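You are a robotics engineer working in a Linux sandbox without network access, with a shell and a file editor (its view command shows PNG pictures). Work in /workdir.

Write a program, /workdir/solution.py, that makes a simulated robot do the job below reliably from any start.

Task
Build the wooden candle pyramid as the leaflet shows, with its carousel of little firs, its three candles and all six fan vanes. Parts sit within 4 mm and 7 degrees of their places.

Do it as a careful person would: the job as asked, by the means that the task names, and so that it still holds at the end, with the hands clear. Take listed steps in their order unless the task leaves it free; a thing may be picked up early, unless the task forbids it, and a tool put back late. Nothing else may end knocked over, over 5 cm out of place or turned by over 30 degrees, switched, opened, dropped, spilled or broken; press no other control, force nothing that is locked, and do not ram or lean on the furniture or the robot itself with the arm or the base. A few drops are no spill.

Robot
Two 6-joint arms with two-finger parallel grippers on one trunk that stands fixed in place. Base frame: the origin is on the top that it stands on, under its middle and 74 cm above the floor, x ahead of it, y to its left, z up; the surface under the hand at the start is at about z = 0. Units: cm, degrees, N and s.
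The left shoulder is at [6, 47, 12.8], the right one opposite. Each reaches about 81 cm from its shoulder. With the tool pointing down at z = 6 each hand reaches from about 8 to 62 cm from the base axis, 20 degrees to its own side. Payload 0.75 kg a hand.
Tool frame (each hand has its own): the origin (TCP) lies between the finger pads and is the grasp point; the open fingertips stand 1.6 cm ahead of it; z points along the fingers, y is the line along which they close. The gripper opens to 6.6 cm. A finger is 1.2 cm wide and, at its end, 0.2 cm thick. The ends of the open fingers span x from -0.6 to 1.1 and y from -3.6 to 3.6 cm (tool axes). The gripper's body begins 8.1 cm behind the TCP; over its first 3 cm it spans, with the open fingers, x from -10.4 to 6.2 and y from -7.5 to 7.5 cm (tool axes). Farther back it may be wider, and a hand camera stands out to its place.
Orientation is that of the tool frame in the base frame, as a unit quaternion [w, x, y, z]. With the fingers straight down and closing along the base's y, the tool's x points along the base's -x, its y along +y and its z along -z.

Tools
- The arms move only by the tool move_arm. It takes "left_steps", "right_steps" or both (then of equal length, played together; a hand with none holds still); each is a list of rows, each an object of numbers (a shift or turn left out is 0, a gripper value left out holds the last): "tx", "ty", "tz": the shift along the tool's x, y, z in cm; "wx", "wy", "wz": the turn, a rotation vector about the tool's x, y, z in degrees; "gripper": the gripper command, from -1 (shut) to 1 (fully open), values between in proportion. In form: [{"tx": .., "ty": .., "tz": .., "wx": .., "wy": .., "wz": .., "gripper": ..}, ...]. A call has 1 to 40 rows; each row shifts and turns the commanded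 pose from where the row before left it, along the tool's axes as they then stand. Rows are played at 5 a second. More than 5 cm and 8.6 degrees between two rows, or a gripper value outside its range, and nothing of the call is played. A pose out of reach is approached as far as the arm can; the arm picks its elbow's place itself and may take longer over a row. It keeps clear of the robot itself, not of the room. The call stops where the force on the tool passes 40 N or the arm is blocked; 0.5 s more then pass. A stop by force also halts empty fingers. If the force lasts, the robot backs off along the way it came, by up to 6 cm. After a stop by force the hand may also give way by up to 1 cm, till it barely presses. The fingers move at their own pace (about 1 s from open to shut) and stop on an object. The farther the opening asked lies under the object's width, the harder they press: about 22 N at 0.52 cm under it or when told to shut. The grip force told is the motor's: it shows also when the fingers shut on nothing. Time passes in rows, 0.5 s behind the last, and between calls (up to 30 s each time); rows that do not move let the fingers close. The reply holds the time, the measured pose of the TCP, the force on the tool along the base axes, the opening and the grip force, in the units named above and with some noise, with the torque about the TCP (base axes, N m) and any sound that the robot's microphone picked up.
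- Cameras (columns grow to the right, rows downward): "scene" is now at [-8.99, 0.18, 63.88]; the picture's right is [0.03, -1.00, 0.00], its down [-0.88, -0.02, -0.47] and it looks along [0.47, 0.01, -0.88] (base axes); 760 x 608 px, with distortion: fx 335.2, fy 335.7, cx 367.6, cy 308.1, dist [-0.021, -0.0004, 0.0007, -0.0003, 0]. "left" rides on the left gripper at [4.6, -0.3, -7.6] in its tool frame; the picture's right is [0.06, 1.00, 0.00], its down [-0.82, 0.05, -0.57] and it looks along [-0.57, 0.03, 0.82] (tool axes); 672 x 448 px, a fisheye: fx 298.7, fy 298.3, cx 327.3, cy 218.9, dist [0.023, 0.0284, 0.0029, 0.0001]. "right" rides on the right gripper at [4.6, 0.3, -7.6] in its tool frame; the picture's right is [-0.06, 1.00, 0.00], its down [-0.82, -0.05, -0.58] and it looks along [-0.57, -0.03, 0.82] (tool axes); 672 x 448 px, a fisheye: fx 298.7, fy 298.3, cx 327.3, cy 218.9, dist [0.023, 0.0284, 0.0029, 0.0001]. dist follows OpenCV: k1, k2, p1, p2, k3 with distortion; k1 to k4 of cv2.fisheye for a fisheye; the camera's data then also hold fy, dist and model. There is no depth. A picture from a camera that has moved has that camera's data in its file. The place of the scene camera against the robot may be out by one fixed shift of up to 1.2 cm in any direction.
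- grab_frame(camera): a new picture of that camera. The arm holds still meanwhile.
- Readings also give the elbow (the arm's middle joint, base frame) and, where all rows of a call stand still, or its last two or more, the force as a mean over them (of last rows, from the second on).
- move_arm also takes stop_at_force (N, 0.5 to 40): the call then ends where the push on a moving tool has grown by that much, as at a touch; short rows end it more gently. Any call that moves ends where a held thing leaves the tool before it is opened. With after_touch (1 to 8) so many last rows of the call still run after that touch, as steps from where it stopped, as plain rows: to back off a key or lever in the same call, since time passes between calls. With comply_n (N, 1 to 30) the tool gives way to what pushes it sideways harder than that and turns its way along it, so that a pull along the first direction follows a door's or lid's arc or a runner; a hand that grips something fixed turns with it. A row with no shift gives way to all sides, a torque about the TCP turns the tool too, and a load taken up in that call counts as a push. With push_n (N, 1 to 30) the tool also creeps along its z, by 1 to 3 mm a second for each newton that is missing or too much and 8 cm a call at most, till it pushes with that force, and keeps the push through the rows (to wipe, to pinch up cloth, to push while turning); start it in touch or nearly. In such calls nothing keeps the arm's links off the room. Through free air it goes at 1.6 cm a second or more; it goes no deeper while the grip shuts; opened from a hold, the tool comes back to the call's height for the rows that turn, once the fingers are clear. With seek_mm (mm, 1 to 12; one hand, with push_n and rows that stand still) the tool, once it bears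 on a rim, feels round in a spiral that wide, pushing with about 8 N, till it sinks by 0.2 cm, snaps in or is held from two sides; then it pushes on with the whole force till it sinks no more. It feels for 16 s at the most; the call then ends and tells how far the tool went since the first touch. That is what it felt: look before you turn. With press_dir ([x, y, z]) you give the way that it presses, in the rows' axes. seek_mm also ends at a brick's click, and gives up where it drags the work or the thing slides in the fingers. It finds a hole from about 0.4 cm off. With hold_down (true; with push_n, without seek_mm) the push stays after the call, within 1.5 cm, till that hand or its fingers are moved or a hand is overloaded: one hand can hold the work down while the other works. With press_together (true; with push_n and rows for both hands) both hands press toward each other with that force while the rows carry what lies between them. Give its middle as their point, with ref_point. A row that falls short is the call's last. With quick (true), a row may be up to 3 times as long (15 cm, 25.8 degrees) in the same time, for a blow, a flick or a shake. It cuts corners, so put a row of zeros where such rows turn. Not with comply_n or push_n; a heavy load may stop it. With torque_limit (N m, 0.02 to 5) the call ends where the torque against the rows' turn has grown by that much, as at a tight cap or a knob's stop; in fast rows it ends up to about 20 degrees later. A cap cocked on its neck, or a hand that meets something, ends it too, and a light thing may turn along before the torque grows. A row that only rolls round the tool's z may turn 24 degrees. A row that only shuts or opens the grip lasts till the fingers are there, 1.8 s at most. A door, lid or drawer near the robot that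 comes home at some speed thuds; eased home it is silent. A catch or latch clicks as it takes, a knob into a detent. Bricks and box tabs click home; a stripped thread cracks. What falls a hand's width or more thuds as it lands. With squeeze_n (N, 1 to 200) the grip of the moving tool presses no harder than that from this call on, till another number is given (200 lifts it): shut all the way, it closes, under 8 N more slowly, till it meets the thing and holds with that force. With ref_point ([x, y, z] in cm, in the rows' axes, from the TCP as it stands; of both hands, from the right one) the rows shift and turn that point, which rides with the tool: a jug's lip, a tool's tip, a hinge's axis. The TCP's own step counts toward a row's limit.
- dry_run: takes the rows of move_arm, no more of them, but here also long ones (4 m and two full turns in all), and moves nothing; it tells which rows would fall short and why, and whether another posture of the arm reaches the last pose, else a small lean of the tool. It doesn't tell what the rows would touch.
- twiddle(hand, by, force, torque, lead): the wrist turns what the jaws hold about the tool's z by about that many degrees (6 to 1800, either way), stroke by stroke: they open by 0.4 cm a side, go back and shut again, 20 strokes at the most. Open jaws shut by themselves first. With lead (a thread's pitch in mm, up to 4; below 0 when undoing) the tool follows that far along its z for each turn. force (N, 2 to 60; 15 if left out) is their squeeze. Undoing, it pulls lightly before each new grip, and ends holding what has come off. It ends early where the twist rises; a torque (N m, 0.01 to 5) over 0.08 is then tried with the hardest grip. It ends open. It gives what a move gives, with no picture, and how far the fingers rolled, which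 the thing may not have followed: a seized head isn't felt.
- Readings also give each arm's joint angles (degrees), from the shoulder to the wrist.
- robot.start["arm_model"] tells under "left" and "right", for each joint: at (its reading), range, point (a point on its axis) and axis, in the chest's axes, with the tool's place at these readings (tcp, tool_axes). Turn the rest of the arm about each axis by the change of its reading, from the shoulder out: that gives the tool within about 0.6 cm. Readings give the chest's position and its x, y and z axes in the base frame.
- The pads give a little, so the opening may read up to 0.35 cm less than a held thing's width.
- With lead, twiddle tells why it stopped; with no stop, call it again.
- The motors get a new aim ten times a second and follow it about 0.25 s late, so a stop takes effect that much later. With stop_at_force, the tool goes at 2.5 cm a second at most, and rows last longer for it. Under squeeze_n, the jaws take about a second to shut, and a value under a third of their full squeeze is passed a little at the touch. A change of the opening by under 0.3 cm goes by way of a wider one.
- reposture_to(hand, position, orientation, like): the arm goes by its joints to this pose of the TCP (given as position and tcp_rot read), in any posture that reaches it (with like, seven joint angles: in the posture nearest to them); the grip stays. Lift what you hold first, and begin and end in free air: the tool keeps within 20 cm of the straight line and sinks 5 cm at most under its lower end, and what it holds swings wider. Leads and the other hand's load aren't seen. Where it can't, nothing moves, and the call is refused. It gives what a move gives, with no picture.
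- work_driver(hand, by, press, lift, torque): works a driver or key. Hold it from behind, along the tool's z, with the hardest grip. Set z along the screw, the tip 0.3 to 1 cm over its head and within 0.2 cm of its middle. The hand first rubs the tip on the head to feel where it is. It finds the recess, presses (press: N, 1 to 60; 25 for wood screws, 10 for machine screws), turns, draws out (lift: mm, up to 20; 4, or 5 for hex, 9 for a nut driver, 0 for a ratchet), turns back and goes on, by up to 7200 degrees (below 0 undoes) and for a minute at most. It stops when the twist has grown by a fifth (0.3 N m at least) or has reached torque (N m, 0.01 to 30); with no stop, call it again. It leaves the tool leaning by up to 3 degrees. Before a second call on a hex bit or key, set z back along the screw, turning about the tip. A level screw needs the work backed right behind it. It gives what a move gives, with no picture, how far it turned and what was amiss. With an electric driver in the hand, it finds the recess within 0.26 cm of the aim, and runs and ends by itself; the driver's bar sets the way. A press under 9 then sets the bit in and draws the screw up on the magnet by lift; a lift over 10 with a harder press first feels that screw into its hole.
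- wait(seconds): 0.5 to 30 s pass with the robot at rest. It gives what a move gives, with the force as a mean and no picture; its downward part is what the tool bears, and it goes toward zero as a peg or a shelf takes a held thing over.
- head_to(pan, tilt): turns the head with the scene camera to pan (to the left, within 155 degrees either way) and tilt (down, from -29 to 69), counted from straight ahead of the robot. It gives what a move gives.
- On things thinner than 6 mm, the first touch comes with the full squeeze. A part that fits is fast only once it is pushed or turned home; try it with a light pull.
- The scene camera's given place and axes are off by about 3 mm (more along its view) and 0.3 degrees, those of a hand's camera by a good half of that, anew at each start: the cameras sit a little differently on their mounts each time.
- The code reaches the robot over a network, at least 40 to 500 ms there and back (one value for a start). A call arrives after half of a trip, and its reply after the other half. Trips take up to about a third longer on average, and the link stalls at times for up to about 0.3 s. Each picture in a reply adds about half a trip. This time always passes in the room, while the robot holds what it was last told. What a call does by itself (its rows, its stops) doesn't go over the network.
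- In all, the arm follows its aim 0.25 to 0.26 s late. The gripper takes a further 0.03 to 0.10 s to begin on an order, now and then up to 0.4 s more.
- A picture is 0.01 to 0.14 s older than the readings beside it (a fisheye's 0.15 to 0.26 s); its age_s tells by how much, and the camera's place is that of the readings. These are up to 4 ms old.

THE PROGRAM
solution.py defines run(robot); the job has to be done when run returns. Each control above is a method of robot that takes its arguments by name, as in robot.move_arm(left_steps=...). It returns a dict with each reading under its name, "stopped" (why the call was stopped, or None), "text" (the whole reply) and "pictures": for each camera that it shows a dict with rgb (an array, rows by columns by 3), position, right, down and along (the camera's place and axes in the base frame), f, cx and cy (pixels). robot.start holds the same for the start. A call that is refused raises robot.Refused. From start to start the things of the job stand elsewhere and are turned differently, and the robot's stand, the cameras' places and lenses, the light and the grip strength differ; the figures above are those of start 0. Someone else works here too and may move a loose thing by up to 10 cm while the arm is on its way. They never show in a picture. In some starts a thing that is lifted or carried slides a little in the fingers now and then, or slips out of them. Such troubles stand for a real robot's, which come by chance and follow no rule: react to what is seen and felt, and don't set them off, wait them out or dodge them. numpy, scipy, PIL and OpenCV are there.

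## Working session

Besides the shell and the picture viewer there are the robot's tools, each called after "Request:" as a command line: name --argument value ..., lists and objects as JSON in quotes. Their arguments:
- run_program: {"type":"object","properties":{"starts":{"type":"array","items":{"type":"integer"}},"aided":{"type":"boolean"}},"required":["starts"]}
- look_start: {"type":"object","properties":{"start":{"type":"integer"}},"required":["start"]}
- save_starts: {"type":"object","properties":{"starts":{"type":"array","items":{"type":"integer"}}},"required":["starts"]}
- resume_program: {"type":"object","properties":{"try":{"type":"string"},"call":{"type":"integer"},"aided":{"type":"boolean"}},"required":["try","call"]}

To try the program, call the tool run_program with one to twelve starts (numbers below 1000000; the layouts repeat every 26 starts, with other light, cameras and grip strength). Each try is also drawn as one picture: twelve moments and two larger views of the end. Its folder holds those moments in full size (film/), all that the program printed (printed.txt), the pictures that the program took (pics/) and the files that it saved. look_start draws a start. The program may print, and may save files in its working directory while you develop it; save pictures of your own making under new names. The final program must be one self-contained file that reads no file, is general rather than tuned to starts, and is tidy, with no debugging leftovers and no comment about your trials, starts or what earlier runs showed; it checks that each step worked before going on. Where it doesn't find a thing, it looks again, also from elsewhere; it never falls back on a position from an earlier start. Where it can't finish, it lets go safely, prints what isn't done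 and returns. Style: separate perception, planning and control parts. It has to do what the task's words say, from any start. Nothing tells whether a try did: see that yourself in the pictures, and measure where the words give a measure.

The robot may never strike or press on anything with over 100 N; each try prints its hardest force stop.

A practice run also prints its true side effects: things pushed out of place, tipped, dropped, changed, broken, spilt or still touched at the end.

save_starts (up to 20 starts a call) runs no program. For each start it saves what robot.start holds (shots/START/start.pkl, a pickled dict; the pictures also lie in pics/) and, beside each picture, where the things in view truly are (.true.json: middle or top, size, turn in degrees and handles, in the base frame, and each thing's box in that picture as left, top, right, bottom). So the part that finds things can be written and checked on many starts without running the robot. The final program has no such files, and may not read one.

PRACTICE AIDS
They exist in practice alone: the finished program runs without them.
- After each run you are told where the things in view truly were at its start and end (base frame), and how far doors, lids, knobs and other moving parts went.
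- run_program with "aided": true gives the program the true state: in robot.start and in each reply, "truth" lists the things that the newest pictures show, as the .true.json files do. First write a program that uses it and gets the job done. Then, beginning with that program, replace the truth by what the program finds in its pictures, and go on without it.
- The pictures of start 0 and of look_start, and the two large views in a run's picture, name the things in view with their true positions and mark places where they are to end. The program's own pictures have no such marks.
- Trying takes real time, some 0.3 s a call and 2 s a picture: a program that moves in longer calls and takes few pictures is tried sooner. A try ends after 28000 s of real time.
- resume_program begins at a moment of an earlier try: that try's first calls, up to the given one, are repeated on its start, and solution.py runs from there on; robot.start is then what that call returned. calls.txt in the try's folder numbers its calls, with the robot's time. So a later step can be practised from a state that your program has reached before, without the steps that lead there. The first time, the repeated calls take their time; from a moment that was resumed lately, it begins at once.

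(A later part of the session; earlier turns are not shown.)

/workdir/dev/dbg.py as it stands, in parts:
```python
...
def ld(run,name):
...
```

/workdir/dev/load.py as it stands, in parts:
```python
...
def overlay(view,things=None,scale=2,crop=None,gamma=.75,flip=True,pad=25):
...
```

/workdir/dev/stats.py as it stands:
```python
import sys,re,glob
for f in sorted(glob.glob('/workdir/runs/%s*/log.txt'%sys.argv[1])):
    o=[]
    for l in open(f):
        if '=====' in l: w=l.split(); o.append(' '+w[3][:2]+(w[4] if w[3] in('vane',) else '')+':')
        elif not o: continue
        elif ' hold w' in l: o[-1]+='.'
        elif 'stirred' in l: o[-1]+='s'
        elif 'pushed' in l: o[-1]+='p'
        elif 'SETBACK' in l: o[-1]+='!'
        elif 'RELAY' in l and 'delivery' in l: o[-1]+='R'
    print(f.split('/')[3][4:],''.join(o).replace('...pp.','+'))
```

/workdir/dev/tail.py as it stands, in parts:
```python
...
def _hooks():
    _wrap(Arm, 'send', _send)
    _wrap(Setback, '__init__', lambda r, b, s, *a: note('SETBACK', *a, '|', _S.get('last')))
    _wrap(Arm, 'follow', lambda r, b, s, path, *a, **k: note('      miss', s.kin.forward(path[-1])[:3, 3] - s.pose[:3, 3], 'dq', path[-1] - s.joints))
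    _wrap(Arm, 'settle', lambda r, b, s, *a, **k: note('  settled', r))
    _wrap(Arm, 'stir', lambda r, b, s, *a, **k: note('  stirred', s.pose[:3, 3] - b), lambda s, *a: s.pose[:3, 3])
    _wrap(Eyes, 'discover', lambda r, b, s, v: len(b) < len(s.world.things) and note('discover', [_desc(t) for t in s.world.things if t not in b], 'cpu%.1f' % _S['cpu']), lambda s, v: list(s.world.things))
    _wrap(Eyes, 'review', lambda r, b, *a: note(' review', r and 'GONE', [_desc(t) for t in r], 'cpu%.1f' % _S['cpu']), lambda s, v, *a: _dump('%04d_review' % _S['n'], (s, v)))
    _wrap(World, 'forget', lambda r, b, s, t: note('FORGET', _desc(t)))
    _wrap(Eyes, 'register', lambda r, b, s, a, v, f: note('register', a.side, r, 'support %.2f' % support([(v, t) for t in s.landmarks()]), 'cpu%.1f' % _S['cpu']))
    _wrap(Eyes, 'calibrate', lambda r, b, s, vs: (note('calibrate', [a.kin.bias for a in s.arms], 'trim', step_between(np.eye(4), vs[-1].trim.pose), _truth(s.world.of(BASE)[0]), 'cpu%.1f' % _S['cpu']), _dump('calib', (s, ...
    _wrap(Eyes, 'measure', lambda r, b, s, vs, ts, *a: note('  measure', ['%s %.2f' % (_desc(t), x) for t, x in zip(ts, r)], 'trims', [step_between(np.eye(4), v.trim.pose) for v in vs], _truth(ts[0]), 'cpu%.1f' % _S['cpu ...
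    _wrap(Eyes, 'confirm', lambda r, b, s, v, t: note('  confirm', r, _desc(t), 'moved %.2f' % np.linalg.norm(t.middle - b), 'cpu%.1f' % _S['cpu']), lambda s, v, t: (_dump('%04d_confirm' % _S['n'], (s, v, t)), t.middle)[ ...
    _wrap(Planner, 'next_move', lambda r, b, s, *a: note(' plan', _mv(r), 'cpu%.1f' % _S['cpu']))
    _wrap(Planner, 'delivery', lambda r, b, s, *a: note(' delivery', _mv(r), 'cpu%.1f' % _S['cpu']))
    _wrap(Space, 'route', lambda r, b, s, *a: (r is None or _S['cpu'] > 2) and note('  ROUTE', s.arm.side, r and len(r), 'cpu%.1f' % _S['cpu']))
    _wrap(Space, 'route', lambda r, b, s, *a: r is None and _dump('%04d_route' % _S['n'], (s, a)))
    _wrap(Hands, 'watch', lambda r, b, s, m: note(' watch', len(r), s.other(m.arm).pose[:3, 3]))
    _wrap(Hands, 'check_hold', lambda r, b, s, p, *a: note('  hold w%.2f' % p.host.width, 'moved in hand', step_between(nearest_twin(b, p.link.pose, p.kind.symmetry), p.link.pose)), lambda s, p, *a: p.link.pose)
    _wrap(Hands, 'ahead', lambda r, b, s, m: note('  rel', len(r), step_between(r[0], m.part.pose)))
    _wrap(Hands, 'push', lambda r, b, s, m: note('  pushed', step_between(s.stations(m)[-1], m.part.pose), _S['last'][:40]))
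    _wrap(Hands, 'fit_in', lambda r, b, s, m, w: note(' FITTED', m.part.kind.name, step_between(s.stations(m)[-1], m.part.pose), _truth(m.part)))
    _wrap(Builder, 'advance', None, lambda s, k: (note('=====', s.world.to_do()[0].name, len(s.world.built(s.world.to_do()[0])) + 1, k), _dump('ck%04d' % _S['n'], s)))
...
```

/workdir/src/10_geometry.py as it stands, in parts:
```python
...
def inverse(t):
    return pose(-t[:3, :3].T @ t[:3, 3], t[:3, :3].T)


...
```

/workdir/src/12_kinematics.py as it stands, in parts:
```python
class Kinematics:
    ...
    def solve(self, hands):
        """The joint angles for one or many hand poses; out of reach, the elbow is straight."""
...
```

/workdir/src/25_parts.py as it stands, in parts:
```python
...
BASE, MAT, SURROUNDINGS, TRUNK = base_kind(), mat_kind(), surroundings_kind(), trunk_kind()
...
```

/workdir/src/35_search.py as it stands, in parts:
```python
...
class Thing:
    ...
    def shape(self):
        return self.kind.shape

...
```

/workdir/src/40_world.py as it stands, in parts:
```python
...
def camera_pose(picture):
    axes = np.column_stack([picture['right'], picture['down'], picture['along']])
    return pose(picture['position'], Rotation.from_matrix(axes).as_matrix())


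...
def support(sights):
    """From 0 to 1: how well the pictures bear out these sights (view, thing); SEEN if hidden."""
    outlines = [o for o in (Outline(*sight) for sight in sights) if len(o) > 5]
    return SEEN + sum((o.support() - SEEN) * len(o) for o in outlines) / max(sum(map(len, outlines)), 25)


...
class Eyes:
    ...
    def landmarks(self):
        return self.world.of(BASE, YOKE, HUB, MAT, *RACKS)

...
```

```bash
cd /workdir/dev; sed -i "s/_wrap(Eyes, 'review', lambda r, b, \*a: note/_wrap(Eyes, 'review', lambda r, b, *a, **k: note/; s/lambda s, v, \*a: _dump('%04d_review'/lambda s, v, *a, **k: _dump('%04d_review'/" tail.py; python3 stats.py 014; cat lg.sh; grep -n "=====" ../runs/014_start260/log.txt; ./lg.sh 014_start260 50 135 'measure|rel|pushed|SETB|hold|plan|deliv|watch|stirred|FORGET' | cut -c1-250
```

```text
start260  sp:.+ di:..sp.sp..spp.sp.sp.sp.sp.sp.p!! sp:R. sp:
start262  sp:+ di:..pp. fi:+ fi:..pp. fi:..pp. pi:+ pi:+ pi:...spp. yo:...p..pp. ca:+ ca:+ ca:+ hu:..pp. va1:+ va2:..pp. va3:..spp. va4:+ va5:..pp. va6:+p.
start263  sp:...sp..pp. di:+ fi:...spp. fi:+ fi:..pp. pi:+ pi:..pp. pi:+ yo:..p..pp. ca:+ ca:+ ca:..pp. hu:+ va1:..pp. va2:..pp. va3:..pp. va4:..pp. va5:..pp. va6:..pp.
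start267  sp:+ di:..pp. fi:+ fi:+ fi:! fi:
start268  sp:+ di:..pp. fi:+ fi:+ fi:+ pi:+ pi:..pp. pi:+ yo:..p..pp. ca:+ ca:+ ca:..pp. hu:+ va1:+ va2:+ va3:+ va4:..pp. va5:..pp. va6:.R. va6:+
start269  sp:+ di:..pp. fi:+ fi:..pp. fi:..pp. pi:..pp. pi:+ pi:..pp. yo:..p..pp. ca:+ ca:+ ca:+ hu:+ va1:..pp. va2:..sp+ va3:..pp. va4:+ va5:+ va6:+
start271  sp:+ di:..pp. fi:+ fi:+ fi:+ pi:+ pi:+ pi:! pi:! pi:! pi:..spp. yo:...p..pp. ca:+ ca:+ ca:+ hu:.! hu:+ va1:..pp. va2:..pp. va3:..pp. va4:+ va5:+ va6:..pp.
start272  sp:..pp. di:..pp. fi:.+ fi:+ fi:..pp. pi:+ pi:+ pi:..pp. yo:..p..pp. ca:+ ca:+ ca:..spp. hu:+ va1:+ va2:..pp. va3:..pp. va4:..pp. va5:.R. va5:! va5:+ va6:..sp+
start274  sp:+ di:+ fi:+ fi:+ fi:.R. fi:..pp. pi:+ pi:+ pi:+ yo:..p..pp. ca:+ ca:+ ca:..pp. hu:..pp. va1:+ va2:+ va3:..pp. va4:+ va5:..pp. va6:..pp.
start278  sp:+ di:..pp. fi:+ fi:..pp. fi:+ pi:..pp. pi:...spp. pi:+ yo:...p..pp. ca:+ ca:+ ca:+ hu:+ va1:+ va2:+ va3:+ va4:.+ va5:..pp. va6:..! va6:.pp.
#!/bin/bash
# compact log: lg.sh run from to [grep]
sed -E "s/\| (left|right) joints allow a turn about the tool's z of: \[[^]]*\]//; s/array\(//g; s/\]\)/]/g; s/ +/ /g; s/\[ /[/g; s/ \]/]/g; s/ ,/,/g; s/g\[\] //; s/ cpu[0-9.]*//; s/([^0-9])0\./\1./g; s/, / /g" /workdir/runs/$1/log.txt | awk -v a=${2:-0} -v b=${3:-99999} '{n=substr($1,2)+0; if (n>=a && n<=b) print}' | grep -E "${4:-.}"
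62:[30 78s] ===== spindle 1 0
124:[59 121s] ===== disc 1 0
312:[136 273s] ===== spindle 1 2
331:[145 293s] ===== spindle 1 2
[51 114s] rel 2 [.01 -.02 .38 .01 .16 .]
[52 116s] rel 1 [.01 -.08 2.23 -.21 -.2 .]
[53 117s] pushed [.19 -.01 .05 .12 -.64 .] r n4 F[-.1 -.1 5.2] w.68 gf23.
[53 117s] pushed [.19 -.01 .05 .12 -.64 .] r n4 F[-.1 -.1 5.2] w.68 gf23.
[55 117s] measure ['spindle@[34.22 6. .47] tilt.7 yaw11 .70' 'base@[34.17 5.94 .03] tilt.0 yaw60 .61'] trims [[1.29 -.21 1.23 2.04 1.98 -2.28] [.23 .26 -.29 .4 -.14 .4]] TRUE [33.8 5.6 9.2] tilt1 yaw-171.0 z[.4 17.9] est[34.18 6.09 9.22]
[55 117s] hold w.68 moved in hand [.04 .01 .01 -.62 .55 .]
[55 117s] rel 1 [.06 .05 .03 -.64 -.09 .]
[59 121s] measure ['spindle@[34.09 5.91 .49] tilt.2 yaw11 .67'] trims [[1.18 -.22 1.17 1.9 1.72 -2.28] [.24 .23 -.27 .51 -.24 .48]] TRUE [33.8 5.5 9.2] tilt0 yaw-171.0 z[.4 17.9] est[34.07 5.9 9.24]
[59 121s] plan disc@[21.94 -26.52 -.] tilt.1 yaw88 right w2.00 cost 1.93 to [34.09 5.91 3.49] q [[27. 26. 113. 33. 76. -150.] [75. 52. 59. -49. 58. 88.]]
[62 135s] measure ['disc@[22.76 -25.59 .02] tilt2.3 yaw85 .47'] trims [[.43 .09 .45 -.31 -.34 .3]] TRUE [21.5 -26.5 1.4] tilt0 yaw58.0 z[.0 2.8] est[22.71 -25.61 1.44]
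[62 135s] measure ['disc@[22.88 -25.51 .05] tilt2.8 yaw85 .47'] trims [[.43 .01 .4 -.08 .01 .08]] TRUE [21.5 -26.5 1.4] tilt0 yaw58.0 z[.0 2.8] est[22.81 -25.53 1.47]
[62 135s] plan disc@[22.88 -25.51 .05] tilt2.8 yaw85 right w2.00 cost 1.31 to [34.09 5.91 3.49] q [[27. 25. 113. 35. 73. -149.] [75. 52. 59. -49. 58. 88.]]
[67 143s] measure ['disc@[22.71 -25.6 2.12] tilt2.7 yaw86 .55'] trims [[-. . -. . . -.]] TRUE [21.4 -26.4 2.8] tilt0 yaw59.0 z[1.4 4.2] est[22.64 -25.61 3.53]
[67 143s] hold w1.86 moved in hand [-.04 -.02 .08 .12 .59 .22]
[67 143s] delivery disc@[22.71 -25.6 2.12] tilt2.7 yaw86 right w1.98 cost .95 to [34.09 5.91 3.49] q [[75. 53. 58. -49. 58. 88.]]
[70 158s] watch 2 [33.82 14.42 22.66]
[72 158s] measure ['disc@[34.33 5.97 19.12] tilt1.4 yaw-60 .47' 'spindle@[33.88 5.61 .44] tilt1.2 yaw12 .54'] trims [[.05 -.11 .21 -.03 -.64 .17] [-.03 -.07 -.24 .04 -.02 -.08]] TRUE [33.9 5.3 19.3] tilt4 yaw-91.0 z[17.5 21.2] est[34.29 5.97 20.53]
[72 158s] hold w1.86 moved in hand [-. -.01 -.01 .05 .06 -.27]
[72 158s] rel 2 [-.21 .19 1.19 2.44 -.98 -.]
[75 164s] rel 2 [.17 .07 1.22 .73 .51 -.]
[77 170s] stirred [-.18 -.13 -.]
[77 170s] pushed [-.01 .17 15.49 1.45 .14 -.] r n14 F[.2 -4.4 14.6] w1.86 gf23
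[79 170s] measure ['disc@[34.4 5.69 19.04] tilt1.3 yaw-63 .50' 'spindle@[33.92 5.34 .44] tilt.9 yaw12 .54'] trims [[.09 -.24 .29 -.42 -.42 .46] [-.01 -.17 -.36 .1 -.52 -.01]] TRUE [34.0 5.2 19.3] tilt3 yaw-94.0 z[17.6 21.0] est[34.42 5.66 20.45]
[79 170s] hold w1.86 moved in hand [-.02 -.03 .21 -.39 .29 -2.71]
[79 170s] rel 2 [-.21 .31 1.1 .69 .95 -.]
[82 176s] rel 2 [.1 .1 1.08 .53 .22 -.]
[84 182s] stirred [-.29 .13 .03]
[84 182s] pushed [-.22 .05 15.58 1.38 .19 -.] r n14 F[-1.1 -6.8 18.7] w1.86 gf2
[86 182s] measure ['disc@[34.07 5.84 19.48] tilt.5 yaw-63 .46' 'spindle@[33.97 5.4 .44] tilt.3 yaw12 .42'] trims [[-.22 .03 -.05 -.29 -.03 .27] [.03 -.12 .08 -.09 -.37 .3]] TRUE [33.7 5.1 19.3] tilt3 yaw-94.0 z[17.6 21.0] est[34.07 5.83 20.89]
[86 182s] hold w1.86 moved in hand [-. -. . -.02 .02 -.07]
[86 182s] rel 2 [-.29 .23 1.54 .24 .66 -.]
[91 189s] measure ['disc@[33.95 5.3 19.09] tilt2.0 yaw-63 .49' 'spindle@[33.99 5.24 .44] tilt.3 yaw12 .48'] trims [[.17 -.2 .06 -.07 -.66 -.13] [-.21 .04 -.43 .26 -.13 -.14]] TRUE [33.3 4.9 16.8] tilt4 yaw-93.0 z[14.9 18.6] est[33.9 5.3 20.5]
[91 189s] hold w1.84 moved in hand [.01 .02 .01 .5 -.23 -.44]
[91 189s] rel 2 [-.04 -.09 1.15 2.19 -.53 -.]
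[94 196s] rel 2 [.1 .09 .34 .17 -.23 -.]
[95 198s] rel 1 [.08 .02 13.52 -.03 -.18 -.]
[97 205s] stirred [-.18 -.33 .02]
[97 205s] pushed [-.08 .18 2.34 1.01 .07 -.] r n14 F[-1.8 -7.5 4.7] w1.78 gf23
[97 205s] pushed [-.08 .18 2.34 1.01 .07 -.] r n14 F[-1.8 -7.5 4.7] w1.78 gf23
[99 205s] measure ['disc@[34. 5.5 5.29] tilt4.2 yaw-63 .61' 'spindle@[34.02 5.19 .42] tilt4.0 yaw8 .67'] trims [[.53 -.04 .24 .48 -.02 -.25] [-.1 .21 -.16 . .42 -.71]] TRUE [33.8 4.8 6.0] tilt6 yaw-102.0 z[4.0 8.0] est[33.9 5.5 6.7]
[99 205s] hold w1.78 moved in hand [.03 .04 -.09 3.85 -1.4 .59]
[99 205s] rel 1 [-.01 .33 1.88 1.45 1.55 -.]
[99 205s] rel 1 [-.01 .33 1.88 1.45 1.55 -.]
[101 211s] stirred [-.19 -.27 .01]
[101 211s] pushed [.06 .16 1.86 .42 -.33 -.] r n14 F[-3.3 -8.6 5.2] w1.78 gf23
[103 211s] measure ['disc@[33.85 5.5 5.48] tilt4.5 yaw-61 .62' 'spindle@[34.23 5.1 .48] tilt5.9 yaw8 .68'] trims [[.38 .09 .09 .5 .05 .05] [-.01 .17 .05 -.27 .09 -.5]] TRUE [33.7 4.7 6.0] tilt7 yaw-102.0 z[3.8 8.2] est[33.75 5.55 6.89]
[103 211s] hold w1.78 moved in hand [. . . .05 -.05 2.05]
[103 211s] rel 1 [-.07 .08 2.02 .23 1.79 -.]
[103 211s] rel 1 [-.07 .08 2.02 .23 1.79 -.]
[105 218s] stirred [-.05 -.29 .02]
[105 218s] pushed [.04 .1 1.98 .46 -.17 -.] r n14 F[-2.8 -8.4 4.4] w1.78 gf24
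[107 218s] measure ['disc@[33.85 5.55 5.73] tilt6.1 yaw-61 .61' 'spindle@[34.63 5.05 .51] tilt8.5 yaw9 .76'] trims [[.21 .21 -.15 .09 -.12 .12] [-.15 .19 .09 .25 -.12 -.86]] TRUE [33.7 4.7 6.0] tilt9 yaw-102.0 z[3.6 8.4] est[33.72 5.63 7.13]
[107 218s] hold w1.78 moved in hand [-. -.01 -. -.09 -.05 .18]
[107 218s] rel 1 [-.14 -.07 2.3 -.85 2.2 -.]
[107 218s] rel 1 [-.14 -.07 2.3 -.85 2.2 -.]
[109 223s] stirred [-.01 -.37 -.1]
[109 223s] pushed [.13 .28 1.1 .65 .09 -.] r n14 F[-1.5 -7.5 3.7] w1.78 gf23
[111 223s] measure ['disc@[34.27 5.45 4.9] tilt4.8 yaw-61 .63' 'spindle@[34.84 5.11 .48] tilt6.9 yaw9 .81'] trims [[-. .2 -.32 -.57 .25 .72] [-.09 .19 .19 .09 -.3 -.5]] TRUE [34.2 4.6 5.0] tilt9 yaw-103.0 z[2.5 7.4] est[34.22 5.55 6.31]
[111 223s] hold w1.78 moved in hand [-.05 -.14 .06 -4.62 1.64 .18]
[111 223s] rel 1 [-.05 -.18 1.47 -2. 1.84 -.]
[111 223s] rel 1 [-.05 -.18 1.47 -2. 1.84 -.]
[113 229s] stirred [.02 -.35 .03]
[113 229s] pushed [.19 .28 1.1 .91 .19 -.] r n14 F[-1.4 -7.1 4.5] w1.78 gf23
[115 229s] measure ['disc@[34.06 5.32 4.75] tilt6.4 yaw-63 .60' 'spindle@[34.04 4.9 .37] tilt5.1 yaw9 .43'] trims [[.22 .1 -.7 -1.95 -1.88 2.06] [-.11 .87 -.08 .12 .68 -.43]] TRUE [34.6 4.6 4.8] tilt12 yaw-102.0 z[2.3 7.3] est[34.17 5.42 6.16]
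[115 229s] hold w1.78 moved in hand [-.14 -.41 .13 -11.8 3.64 -2.62]
[115 229s] rel 1 [-.02 .03 1.41 -3.88 2.77 -.]
[115 229s] rel 1 [-.02 .03 1.41 -3.88 2.77 -.]
[117 236s] stirred [-.1 -.33 .05]
[117 236s] pushed [.2 .25 1.18 1.04 -.11 -.] r n14 F[-1.3 -7.7 5.5] w1.78 gf24
[119 236s] measure ['disc@[33.8 5.04 4.63] tilt9.1 yaw-61 .70' 'spindle@[34.18 4.35 .39] tilt9.1 yaw9 .51'] trims [[.35 .08 -1. -1.27 -1.18 1.07] [.02 1.01 -.09 -.05 .26 .1]] TRUE [34.7 4.5 4.8] tilt13 yaw-103.0 z[2.1 7.4] est[33.94 5.22 6.03]
[119 236s] hold w1.78 moved in hand [-.07 -.2 .05 -6.05 1.99 2.09]
[119 236s] rel 1 [-.2 -.34 1.3 -3.98 4.53 -.]
[119 236s] rel 1 [-.2 -.34 1.3 -3.98 4.53 -.]
[120 240s] pushed [-.16 .12 1. 1.43 .45 -.] r n3 F[.5 1.7 8.6] w1.78 gf23.8 
[120 240s] SETBACK the disc does not go in | r n3 F[.5 1.7 8.6] w1.78 gf23.8 
[126 255s] measure ['base@[33.38 4.03 .04] tilt.0 yaw58 .79'] trims [[-. -.01 -. .06 -.01 -.01]] TRUE [33.0 4.0 1.8] tilt0 yaw-92.0 z[.0 3.6] est[33.38 4.03 1.86]
[126 255s] measure ['base@[33.32 3.99 .04] tilt.0 yaw58 .79'] trims [[-. -. -.01 .02 . -.]] TRUE [33.0 4.0 1.8] tilt0 yaw-92.0 z[.0 3.6] est[33.32 3.99 1.86]
[126 255s] measure ['pillar@[24.53 -7.84 1.3] tilt.3 yaw88 .71'] trims [[-.01 -.01 . .06 -.07 -.01]] TRUE [24.1 -7.9 7.4] tilt0 yaw-92.0 z[1.3 13.4] est[24.54 -7.8 7.35]
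[126 255s] measure ['pillar@[24.45 -7.95 1.3] tilt.8 yaw88 .68'] trims [[-. -. -. .01 -.01 .]] TRUE [24.1 -7.9 7.4] tilt0 yaw-92.0 z[1.3 13.4] est[24.43 -7.86 7.35]
[126 255s] measure ['spindle@[33.32 3.99 .44] tilt.6 yaw10 .13'] trims [[. -. -.01 .03 .01 -.]] TRUE [48.9 .7 .4] tilt90 yaw-144.0 z[-.1 .9] est[33.38 4.07 9.19]
[126 255s] measure ['spindle@[33.32 3.99 .44] tilt.4 yaw10 .13'] trims [[-. -. -.01 .02 .01 -.]] TRUE [48.9 .7 .4] tilt90 yaw-144.0 z[-.1 .9] est[33.34 4.04 9.19]
[126 255s] measure ['fir@[48.12 4.03 .] tilt.2 yaw-0 .27'] trims [[.01 . -. -.02 .06 .01]] TRUE [51.6 5.3 1.0] tilt103 yaw-43.0 z[-1.3 3.2] est[48.12 4.04 2.7]
[126 255s] measure ['fir@[51.46 4.7 .12] tilt36.0 yaw-6 .61'] trims [[-. -. -. . -. -.]] TRUE [51.6 5.3 1.0] tilt103 yaw-43.0 z[-1.3 3.2] est[49.96 5.25 2.3]
[129 263s] measure ['spindle@[33.26 3.89 .44] tilt4.0 yaw10 .11'] trims [[-.02 .01 -.08 -.14 -.15 .04]] TRUE [48.9 .7 .4] tilt90 yaw-144.0 z[-.1 .9] est[33.73 4.28 9.16]
[129 263s] measure ['spindle@[33.27 3.88 .42] tilt3.8 yaw10 .10'] trims [[-.03 . -.08 -.14 -.14 .05]] TRUE [48.9 .7 .4] tilt90 yaw-144.0 z[-.1 .9] est[33.67 4.31 9.15]
[130 267s] FORGET spindle@[33.32 3.84 .39] tilt9.1 yaw10
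[130 267s] SETBACK a spindle is not in its place | l n13 F[2.7 -1.4 2.9] w6.59 gf.1 
```

```bash
cd /workdir/dev; ./lg.sh 014_start260 0 50 'register|calibrate|measure|disco' | cut -c1-260; python3 dbg.py 014_start260 72 91 size=520 pad=120 cols=2
```

```text
[4 8s] discover ['mat@[38.22 5.44 .01] tilt.0 yaw0' 'surroundings@[38.22 5.44 .01] tilt.0 yaw0' 'base@[33.73 5.5 .] tilt.0 yaw60' 'vane rack@[37.3 29.37 .] tilt.0 yaw2' 'vane@[39.94 30.35 1.29] tilt3.0 yaw91' 'vane@[45.22 30.52 1.29] tilt3.2 yaw91' 'candle rac
[6 22s] register left True support .70
[6 22s] calibrate [[-.13 -.13 -.22 -1.62 -.54 -2.91] [. . . . . .]] trim [-.01 .02 -.03 .03 .03 -.03] TRUE [33.8 5.5 1.8] tilt0 yaw-90.0 z[.0 3.6] est[33.74 5.46 1.82]
[8 27s] register left True support .67
[8 27s] calibrate [[-.37 -.43 -.17 -1.25 -.53 -3.64] [. . . . . .]] trim [.09 -.04 .08 -.14 .16 .17] TRUE [33.8 5.5 1.8] tilt0 yaw-90.0 z[.0 3.6] est[33.73 5.4 1.81]
[10 32s] register left True support .77
[10 32s] calibrate [[.29 -.04 -.14 -1.57 -.79 -2.7] [. . . . . .]] trim [.09 .08 -.11 .21 -.28 -.09] TRUE [33.8 5.5 1.8] tilt0 yaw-90.0 z[.0 3.6] est[33.78 5.4 1.8]
[12 37s] register left True support .66
[12 37s] calibrate [[.23 -.2 -.16 -1.52 -.7 -2.63] [. . . . . .]] trim [.1 -.03 .03 .03 .07 .03] TRUE [33.8 5.5 1.8] tilt0 yaw-90.0 z[.0 3.6] est[33.81 5.37 1.81]
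[14 41s] register left True support .67
[14 41s] calibrate [[.18 -.08 -.21 -1.45 -.68 -2.7] [. . . . . .]] trim [.17 -.01 .12 .24 -.15 -.07] TRUE [33.8 5.5 1.8] tilt0 yaw-90.0 z[.0 3.6] est[33.83 5.35 1.82]
[17 51s] register right True support .70
[17 51s] calibrate [[.3 -.09 -.2 -1.45 -.68 -2.71] [-2.02 -.14 .05 5.24 -.57 -.71]] trim [-.01 .08 -.01 .14 -.03 -.01] TRUE [33.8 5.5 1.8] tilt0 yaw-90.0 z[.0 3.6] est[33.9 5.39 1.83]
[19 57s] register right True support .75
[19 57s] calibrate [[.3 -.06 -.22 -1.44 -.68 -2.7] [-2.25 -.27 -.38 5.95 -.48 -.77]] trim [.09 .21 .09 -.1 -.5 -.28] TRUE [33.8 5.5 1.8] tilt0 yaw-90.0 z[.0 3.6] est[33.97 5.46 1.83]
[21 63s] register right True support .77
[21 63s] calibrate [[.49 -.08 -.21 -1.44 -.68 -2.71] [-1.98 -1.02 -1.18 6.45 -2.67 .97]] trim [.08 -.13 -.2 .01 -.59 .17] TRUE [33.8 5.5 1.8] tilt0 yaw-90.0 z[.0 3.6] est[34.1 5.52 1.83]
[23 67s] register right False support .06
[25 70s] register right False support .09
[30 78s] discover ['fir@[47.87 1.01 -.] tilt.0 yaw-0' 'fir@[48.05 17.4 -.] tilt.0 yaw0' 'fir@[18.83 20.73 -.] tilt.0 yaw0' 'vane@[14.33 -3.53 .2] tilt32.4 yaw-103' 'vane@[18.95 9.61 .2] tilt32.3 yaw-157' 'vane@[17.91 43.26 .2] tilt32.6 yaw-31' 'vane@[57.41 40.
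[32 86s] measure ['spindle@[41.25 -7.29 .55] tilt4.8 yaw90 .74'] trims [[.43 .25 .6 .67 1. -.5]] TRUE [40.2 -8.5 9.4] tilt1 yaw-92.0 z[.6 18.1] est[41.12 -8. 9.27]
[32 86s] measure ['spindle@[41.2 -7.18 .58] tilt5.0 yaw87 .72'] trims [[.52 .1 .66 -.06 .61 -.16]] TRUE [40.2 -8.5 9.4] tilt1 yaw-92.0 z[.6 18.1] est[41.22 -7.94 9.3]
[38 94s] measure ['spindle@[41.2 -7.38 5.33] tilt4.0 yaw87 .78'] trims [[-. . -. . -. .]] TRUE [40.3 -8.5 12.6] tilt1 yaw-92.0 z[3.8 21.4] est[41.22 -7.99 14.05]
[42 103s] measure ['spindle@[34.07 4.55 3.23] tilt2.5 yaw10 .53' 'base@[34.09 5.96 .01] tilt.1 yaw60 .48'] trims [[.83 -.4 .72 -.23 2. -.31] [.3 .16 -.3 .22 -.21 .1]] TRUE [33.8 4.7 11.8] tilt5 yaw-171.0 z[3.0 20.6] est[34.26 4.87 11.97]
[45 105s] measure ['spindle@[33.87 4.35 4.05] tilt5.7 yaw11 .58' 'base@[34.11 5.96 .02] tilt.0 yaw60 .63'] trims [[1.15 -.16 1.35 2.14 2.06 -2.11] [.27 .22 -.3 .4 -.15 .31]] TRUE [33.7 4.8 12.8] tilt6 yaw-171.0 z[4.0 21.5] est[34. 5.21 12.76]
[49 109s] measure ['spindle@[34.13 5.74 3.8] tilt.2 yaw11 .57' 'base@[34.09 5.95 .03] tilt.0 yaw60 .62'] trims [[1.21 -.29 1.25 2.02 1.91 -2.13] [.28 .2 -.3 .4 -.15 .34]] TRUE [33.8 5.4 12.4] tilt0 yaw-171.0 z[3.7 21.2] est[34.1 5.72 12.55]
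72 [0.47 0.54]
91 [0.49 0.48]
```

View /tmp/a.png

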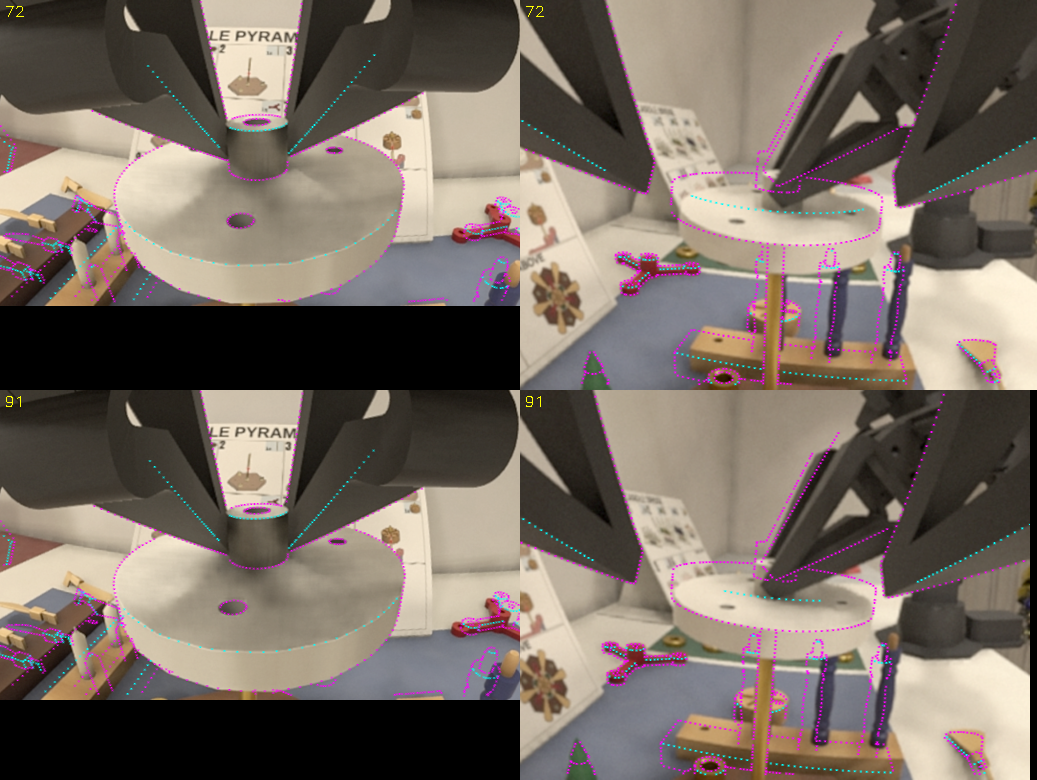

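```bash
cd /workdir/dev; ./lg.sh 014_start260 15 27 'mv|miss' | cut -c1-200; ls ../runs/014_start260/pics | head -40 | tr '\n' ' '; cat > e.py <<'E'
from dbg import *
E,vs=ld('014_start260','calib')
ims=[overlay(v,[t for t in v.things if getattr(t,'kind',None) not in (TRUNK,)],500,None,pad=0) for v in vs[-3:]]
fs=sorted(glob.glob('/workdir/runs/014_start260/pics/*right.png'))
print(fs[:8])
ex=[cv2.resize(cv2.imread(f)[...,::-1],ims[0].shape[1::-1]) for f in fs[3:6]]
cv2.imwrite('/tmp/a.png',np.vstack([np.hstack(ims),np.hstack(ex)])[...,::-1])
E
python3 e.py
```

```text
[15 46s] mv l n17 F[3.7 1.1 2.1] w6.59 gf.1 at [24.81 43.04 27.97]
[15 46s] miss [.19 -.04 .03] dq [.01 .41 -.32 -. -.04 .05]
[16 51s] mv r n18 F[-5.5 -.8 -1.3] w6.59 gf.2 at [43.52 -23.63 19.12]
[16 51s] miss [-.09 .08 .36] dq [.16 -.73 .29 -.06 -.47 -.]
[18 57s] mv r n16 F[1.6 2.9 1.8] w6.59 gf.1 at [22.48 -22.81 19.34]
[18 57s] miss [.03 .15 .06] dq [-.74 .43 -.41 2.09 .36 -1.82]
[20 63s] mv r n13 F[.3 -.9 -1.8] w6.59 gf.1 at [30.18 -2.01 19.54]
[20 63s] miss [-.15 -.3 1.41] dq [-.11 -2.81 2.26 .48 -1.16 .34]
[22 67s] mv r n7 F[.5 .4 -1.6] w6.59 gf.1 at [30.44 -11.69 28.45]
[22 67s] miss [.32 .35 -.04] dq [.36 .7 -.95 -.86 -.23 .41]
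[24 70s] mv r n10 F[.4 1.2 2.3] w6.59 gf.1 at [17.18 2.49 19.93]
[24 70s] miss [-.32 .02 -.54] dq [-.11 .37 -.16 1.88 -.02 -.41]
[26 74s] mv r n16 F[1.7 2.3 2.1] w6.59 gf.2 at [24.87 -36.22 27.83]
[26 74s] miss [.13 .22 .17] dq [1.74 .5 -.71 -1.56 .23 1.74]
[27 76s] mv l n4 F[-1.9 1.2 -4.0] w6.59 gf.0 at [25.13 42.96 27.91]
[27 76s] miss [-.13 .04 .09] dq [-.07 -.11 -.1 .1 .37 .32]
000_left.json 000_left.png 000_right.json 000_right.png 000_scene.json 000_scene.png 005_scene.json 005_scene.png 008_left.json 008_left.png 011_left.json 011_left.png 013_left.json 013_left.png 016_left.json 016_left.png 018_left.json 018_left.png 022_right.json 022_right.png 025_right.json 025_right.png 028_right.json 028_right.png 030_right.json 030_right.png 033_right.json 033_right.png 039_scene.json 039_scene.png 042_right.json 042_right.png 049_right.json 049_right.png 053_right.json 053_right.png 054_left.json 054_left.png 057_right.json 057_right.png ['/workdir/runs/014_start260/pics/000_right.png', '/workdir/runs/014_start260/pics/022_right.png', '/workdir/runs/014_start260/pics/025_right.png', '/workdir/runs/014_start260/pics/028_right.png', '/workdir/runs/014_start260/pics/030_right.png', '/workdir/runs/014_start260/pics/033_right.png', '/workdir/runs/014_start260/pics/042_right.png', '/workdir/runs/014_start260/pics/049_right.png']
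```

View /tmp/a.png

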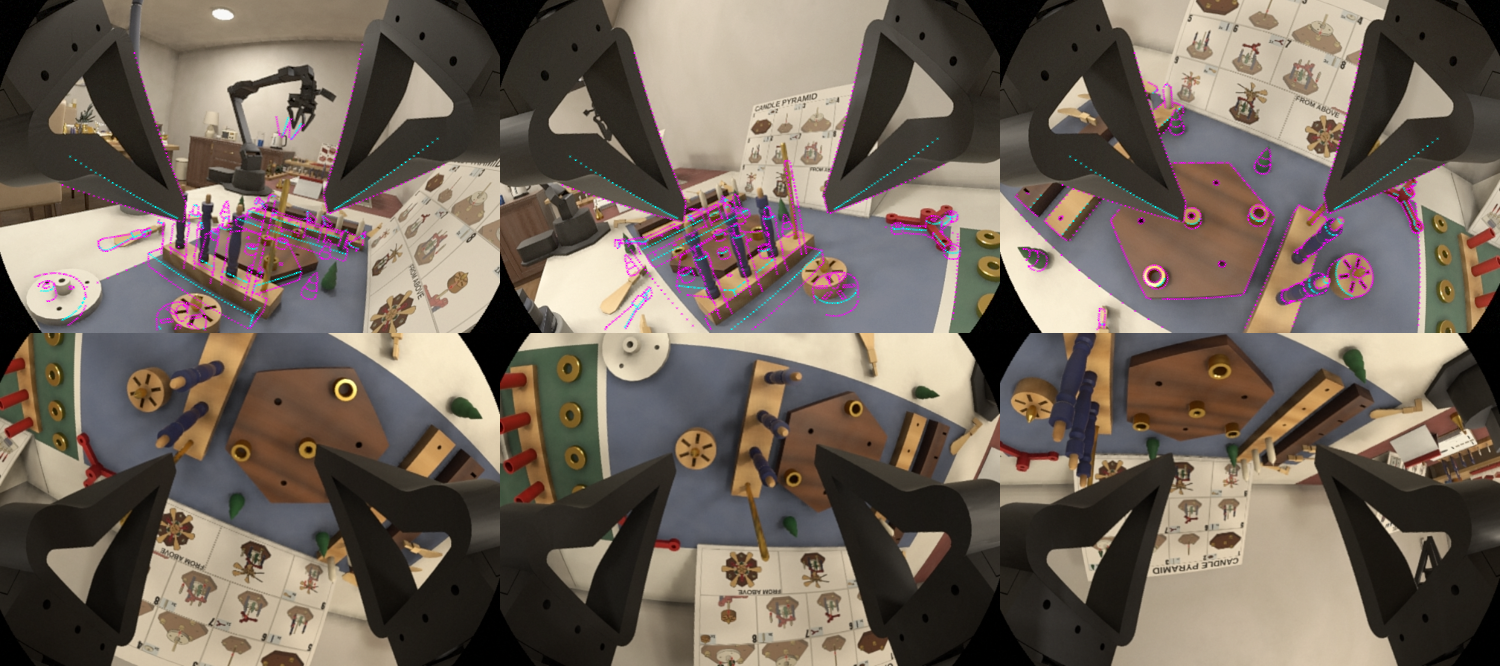

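```bash
cd /workdir/dev; cat > e.py <<'E'
from dbg import *
import json,pickle
np.set_printoptions(precision=2,suppress=True,linewidth=200)
E,vs=ld('014_start260','calib')
arm=E.arms[1]
mv=pickle.load(open('/workdir/runs/014_start260/moves.pkl','rb'))
p0=json.load(open('/workdir/runs/014_start260/pics/000_right.json'))
for n,f in zip((16,18,20,22,24),(22,25,28,30,33)):
    m=[x for x in mv if x['n']==n][0]
    j=json.load(open('/workdir/runs/014_start260/pics/%03d_right.json'%f))
    q=arm.kin.solve(camera_pose(j)@inverse(arm.mount.mean))
    print(n,'aim',m['aim'],'read-aim',m['read']-m['aim'],'pic-read',q-m['read'],j.get('age_s'))
    if n==20: print(m['aims'])
print([round(support([(v,t) for t in E.landmarks()]),2) for v in vs])
E
python3 e.py; sed -n 18,24p ../runs/014_start260/calls.txt | cut -c1-300; cat ../src/12_kinematics.py
```

```text
16 aim [  14.61   29.22   70.96   41.19   87.85 -117.26] read-aim [ 0.09  0.12  0.16 -0.19  0.69  0.35] pic-read [ 0.04 -0.14  0.23  0.02 -0.04 -0.12] 0.244
18 aim [ 54.29 -24.96 127.08   3.26  37.45   1.99] read-aim [ 0.47  0.   -0.04 -1.82 -0.16  1.44] pic-read [ 0.24 -0.15  0.06  0.18  0.02 -0.02] 0.24
20 aim [ 67.84  59.1    9.65 -16.92 119.97  35.09] read-aim [-0.14  3.38 -4.38 -0.41  2.22 -1.03] pic-read [ 0.04  0.03 -0.72 -0.07  0.05 -0.07] 0.239
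[[ 56.35 -20.82 121.65  -0.32  40.58   6.1 ]
 [ 57.49 -12.99 110.72  -1.98  48.54   9.09]
 [ 58.64  -5.12  99.77  -3.64  56.45  12.1 ]
 [ 59.81   2.8   88.81  -5.3   64.34  15.11]
 [ 60.98  10.74  77.82  -6.97  72.23  18.13]
 [ 62.16  18.71  66.79  -8.64  80.12  21.14]
 [ 63.34  26.72  55.7  -10.31  88.04  24.15]
 [ 64.52  34.79  44.5  -11.98  96.    27.14]
 [ 65.7   42.97  33.07 -13.67 104.06  30.11]
 [ 66.89  51.44  21.05 -15.4  112.41  33.01]
 [ 67.6   56.98  12.9  -16.51 117.89  34.62]
 [ 67.84  59.1    9.65 -16.92 119.97  35.09]
 [ 67.84  59.1    9.65 -16.92 119.97  35.09]]
22 aim [52.35 23.81 55.1   3.15 97.91 39.83] read-aim [-0.11 -0.11  0.53  0.61  0.44 -0.76] pic-read [-0.02 -0.17  0.28  0.02 -0.17 -0.07] 0.238
24 aim [ 90.51  25.41  80.85 -45.    56.24  79.1 ] read-aim [-0.14 -1.06 -0.28 -1.65  0.22  0.08] pic-read [ 0.07 -0.06  0.05 -0.02  0.03  0.03] 0.221
[0.78, 0.65, 0.69, 0.8, 0.7, 0.68, 0.12, 0.17, 0.79]
18 57.3 s move_arm
19 57.5 s grab_frame
20 62.7 s move_arm
21 62.8 s grab_frame
22 66.6 s move_arm
23 66.7 s grab_frame
24 69.7 s move_arm


class Kinematics:
    """The joints of one arm, with the offsets by which their readings are out.

    Joint angles here are: azimuth, upper arm from upright, elbow bend, forearm roll,
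    wrist bend, hand roll. "Read" poses are what the motors tell; "true" poses are
    where the hand really is.
    """

    AXES = (Z, Y, Y, Z, Y, Z)
    OFFSET_SPREAD = (1.5, 0.3, 0.5, 3.0, 3.0, 3.0)
    LOWEST = np.array([-170, -60, 12, -110, 14, -168])
    HIGHEST = np.array([170, 76, 152, 110, 121, 168])

    def __init__(self, model, chest):
        points = np.array(model['point'], float)
        self.shoulder = np.asarray(chest, float) + points[1]
        self.upper = np.linalg.norm(points[3] - points[1])
        self.fore = np.linalg.norm(points[5] - points[3])
        self.hand = np.linalg.norm(model['tcp'] - points[5])
        self.offsets = [Link(np.eye(4), np.r_[[0.005] * 3, 0.01 + spread * axis])
                        for axis, spread in zip(self.AXES, self.OFFSET_SPREAD)]
        self.foot = Link(np.eye(4), (0.3, 0.3, 0.3, 0.01, 0.01, 0.01))
        self.bias = np.zeros(6)

    def adopt_offsets(self):
        """Take over the fitted offsets for the conversions between read and true."""
        self.bias = np.array([rotvec(link.pose[:3, :3]) @ axis
                              for link, axis in zip(self.offsets, self.AXES)])
        for link, axis, angle in zip(self.offsets, self.AXES, self.bias):
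            link.pose = turn(axis * angle)

    def stages(self, joints):
        places = (self.shoulder, 0 * Z, self.upper * Z, self.fore * Z, 0 * Z, self.hand * Z)
        return [pose(place, rot(axis * angle))
                for place, axis, angle in zip(places, self.AXES, joints)]

    def forward(self, joints):
        return np.linalg.multi_dot(self.stages(joints))

    def chain(self, joints):
        """Links from the room to the true hand at these joint readings."""
        return [self.foot] + [link for stage, offset in zip(self.stages(joints), self.offsets)
                              for link in (Link(stage), offset)]

    def solve(self, hands):
        """The joint angles for one or many hand poses; out of reach, the elbow is straight."""
        wrist = hands[..., :3, 3] - self.hand * hands[..., :3, 2] - self.shoulder
        span = np.linalg.norm(wrist, axis=-1)
        azimuth, lean = np.arctan2(wrist[..., 1], wrist[..., 0]), np.arccos(wrist[..., 2] / span)
        first, second = (np.arccos(np.clip((a * a + span ** 2 - b * b) / (2 * a * span), -1, 1))
                         for a, b in ((self.upper, self.fore), (self.fore, self.upper)))
        across = np.stack([-np.sin(azimuth), np.cos(azimuth), 0 * azimuth], -1)
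        slope = (lean + second)[..., None]
        along = np.sin(slope) * np.cross(across, Z) + np.cos(slope) * Z
        rest = np.stack([np.cross(across, along), across, along], -2) @ hands[..., :3, :3]
        return np.stack([azimuth, lean - first, first + second,
                         np.arctan2(rest[..., 1, 2], rest[..., 0, 2]),
                         np.arccos(np.clip(rest[..., 2, 2], -1, 1)),
                         np.arctan2(rest[..., 2, 1], -rest[..., 2, 0])], -1) / RAD

    def slack(self, joints):
        """By how many degrees these true joint angles stay inside the limits."""
        return np.minimum(joints - self.bias - self.LOWEST, self.HIGHEST - joints + self.bias).min(-1)

    def limited(self, joints):
        return np.clip(joints, self.LOWEST + self.bias + 2, self.HIGHEST + self.bias - 2)

    def strain(self, hands):
        """A cost for awkward hand poses, infinite for those out of reach."""
        joints = self.solve(hands)
        slack = self.slack(joints)
        cost = (np.clip(1 - slack / 22, 0, 1) ** 2 + 0.3 * (joints[..., 3] / 90) ** 2
                + 0.2 * (joints[..., 5] / 170) ** 2)
        return np.where(slack > 0, cost, np.inf)
```

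```bash
cd /workdir/dev; ./lg.sh 014_start267 122 142 'measure|rel|pushed|SETB|hold|plan|deliv|watch|stirred|FORGET|confirm|mv|review' | cut -c1-230; echo; grep -n "=====\|SETB" ../runs/014_start271/log.txt | cut -c1-110 | sed -n 7,22p
```

```text
[122 274s] measure ['fir@[31.04 13.41 3.74] tilt.8 yaw176 .70' 'disc@[29.22 10.76 3.51] tilt4.5 yaw-64 .82'] trims [[.01 -.01 -.01 .12 .21 -.] [.02 .01 -.03 -.04 -.22 -.07]] TRUE [30.7 13.2 6.4] tilt1 yaw103.0 z[3.7 9.2] est[31.06
[122 274s] hold w2.30 moved in hand [-.01 -.01 .01 .38 -.54 .]
[122 274s] rel 1 [.01 .01 .03 -2.88 2.31 .]
[123 277s] mv l n3 g[-.02] F[.1 .1 -.8] w3.20 gf.0 at [31.4 13.64 6.32]
[124 279s] mv l n4 F[-.1 .2 -2.7] w3.20 gf.0 at [33.52 14.98 9.35]
[126 279s] measure ['fir@[31.07 13.29 3.83] tilt.2 yaw175 .72'] trims [[-.01 .01 -.08 .07 -.13 -.02] [-.02 .04 -.05 -. -.11 -.06]] TRUE [30.7 13.1 6.6] tilt0 yaw100.0 z[3.9 9.3] est[31.08 13.28 6.53]
[126 279s] plan fir@[30.17 29.46 1.56] tilt103.2 yaw-130 left w2.45 cost 14.25 to [10.47 18.9 1.66] RELAY q [[-37. 9. 125. 11. 36. -98.] [-80. 12. 121. -9. 46. 86.]]
[127 290s] mv l n36 g[.65] F[.6 .6 2.0] w5.50 gf.0 at [30.37 30.9 6.44]
[128 290s] measure ['fir@[30.12 29.36 1.56] tilt102.7 yaw-129 .30'] trims [[-.06 . .01 -.01 .13 -.03]] TRUE [30.6 30.6 2.3] tilt36 yaw122.0 z[-.9 5.5] est[31.79 31.39 .97]
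[128 290s] measure ['fir@[30.41 29.26 .2] tilt33.9 yaw61 .63'] trims [[. .02 .11 .06 .18 -.04]] TRUE [30.6 30.6 2.3] tilt36 yaw122.0 z[-.9 5.5] est[30.88 30.68 2.44]
[128 290s] confirm True fir@[30.41 29.26 .2] tilt33.9 yaw61 moved 1.95
[128 290s] plan fir@[30.41 29.26 .2] tilt33.9 yaw61 left w2.00 cost 1.91 to [25.99 11.02 3.9] q [[-37. 7. 126. 10. 37. -100.] [-78. 32. 89. 39. 73. -119.]]
[129 294s] mv l n2 g[-.06] F[2.7 -3.0 -.7] w3.09 gf.0 at [30.13 31.09 6.49]
[130 296s] mv l n5 F[-.3 -.6 2.0] w3.09 gf.0 at [30.83 31.05 3.59]
[131 297s] mv l n1 g[-1.0] F[-1.6 .8 5.7] w1.96 gf33.1 at [30.88 31.09 3.57]
[132 299s] SETBACK stopped in row 3 (left hand): the held thing left the tool; the commanded pose is now the measured one | l n3 F[-.7 .7 1.7] w.00 gf25.5 stopped in row 3 (left hand): the held thing left the tool; the commanded p
[133 300s] mv l n1 g[-1.0] F[.3 .2 2.0] w.00 gf25.6 at [30.93 31.07 4.9]
[134 301s] mv l n2 F[.3 -.2 -3.8] w.00 gf25.7 at [30.71 31.15 6.04]
[134 301s] FORGET fir@[30.25 29.36 2.71] tilt34.1 yaw-108
[135 304s] mv l n13 F[-1.0 -1.0 -2.5] w.00 gf25.9 at [24.88 42.99 27.8]
[136 308s] mv r n14 F[3.8 1.1 2.5] w6.60 gf.1 at [24.81 -36.41 28.12]
[138 310s] review [] []
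[138 310s] plan None
[139 313s] mv r n4 F[-2.7 -2.9 -3.1] w6.60 gf.1 at [24.95 -36.07 27.83]

387:[178 380s] ===== pillar 2 0
448:[206 432s] ===== pillar 3 0
458:[209 440s] SETBACK the pillar is not where it was | r n11  g[0.39] F[1.0, 5.0, -0.5] w4.57 gf0.1  | right 
464:[214 450s] ===== pillar 3 1
472:[216 455s] SETBACK the pillar is not where it was | r n14  g[0.39] F[1.2, 0.1, 3.0] w4.57 gf0.1  | right j
480:[222 466s] ===== pillar 3 2
488:[224 470s] SETBACK the pillar is not where it was | r n14  g[0.39] F[0.0, 1.0, 3.2] w4.57 gf0.1  | right j
494:[229 480s] ===== pillar 3 3
546:[252 520s] ===== yoke 1 0
621:[286 572s] ===== candle 1 0
675:[311 614s] ===== candle 2 0
730:[336 655s] ===== candle 3 0
787:[362 702s] ===== hub 1 0
807:[371 721s] SETBACK stopped in row 7 (right hand): the held thing left the tool; the commanded pose is now 
818:[377 730s] ===== hub 1 1
877:[404 768s] ===== vane 1 0
```

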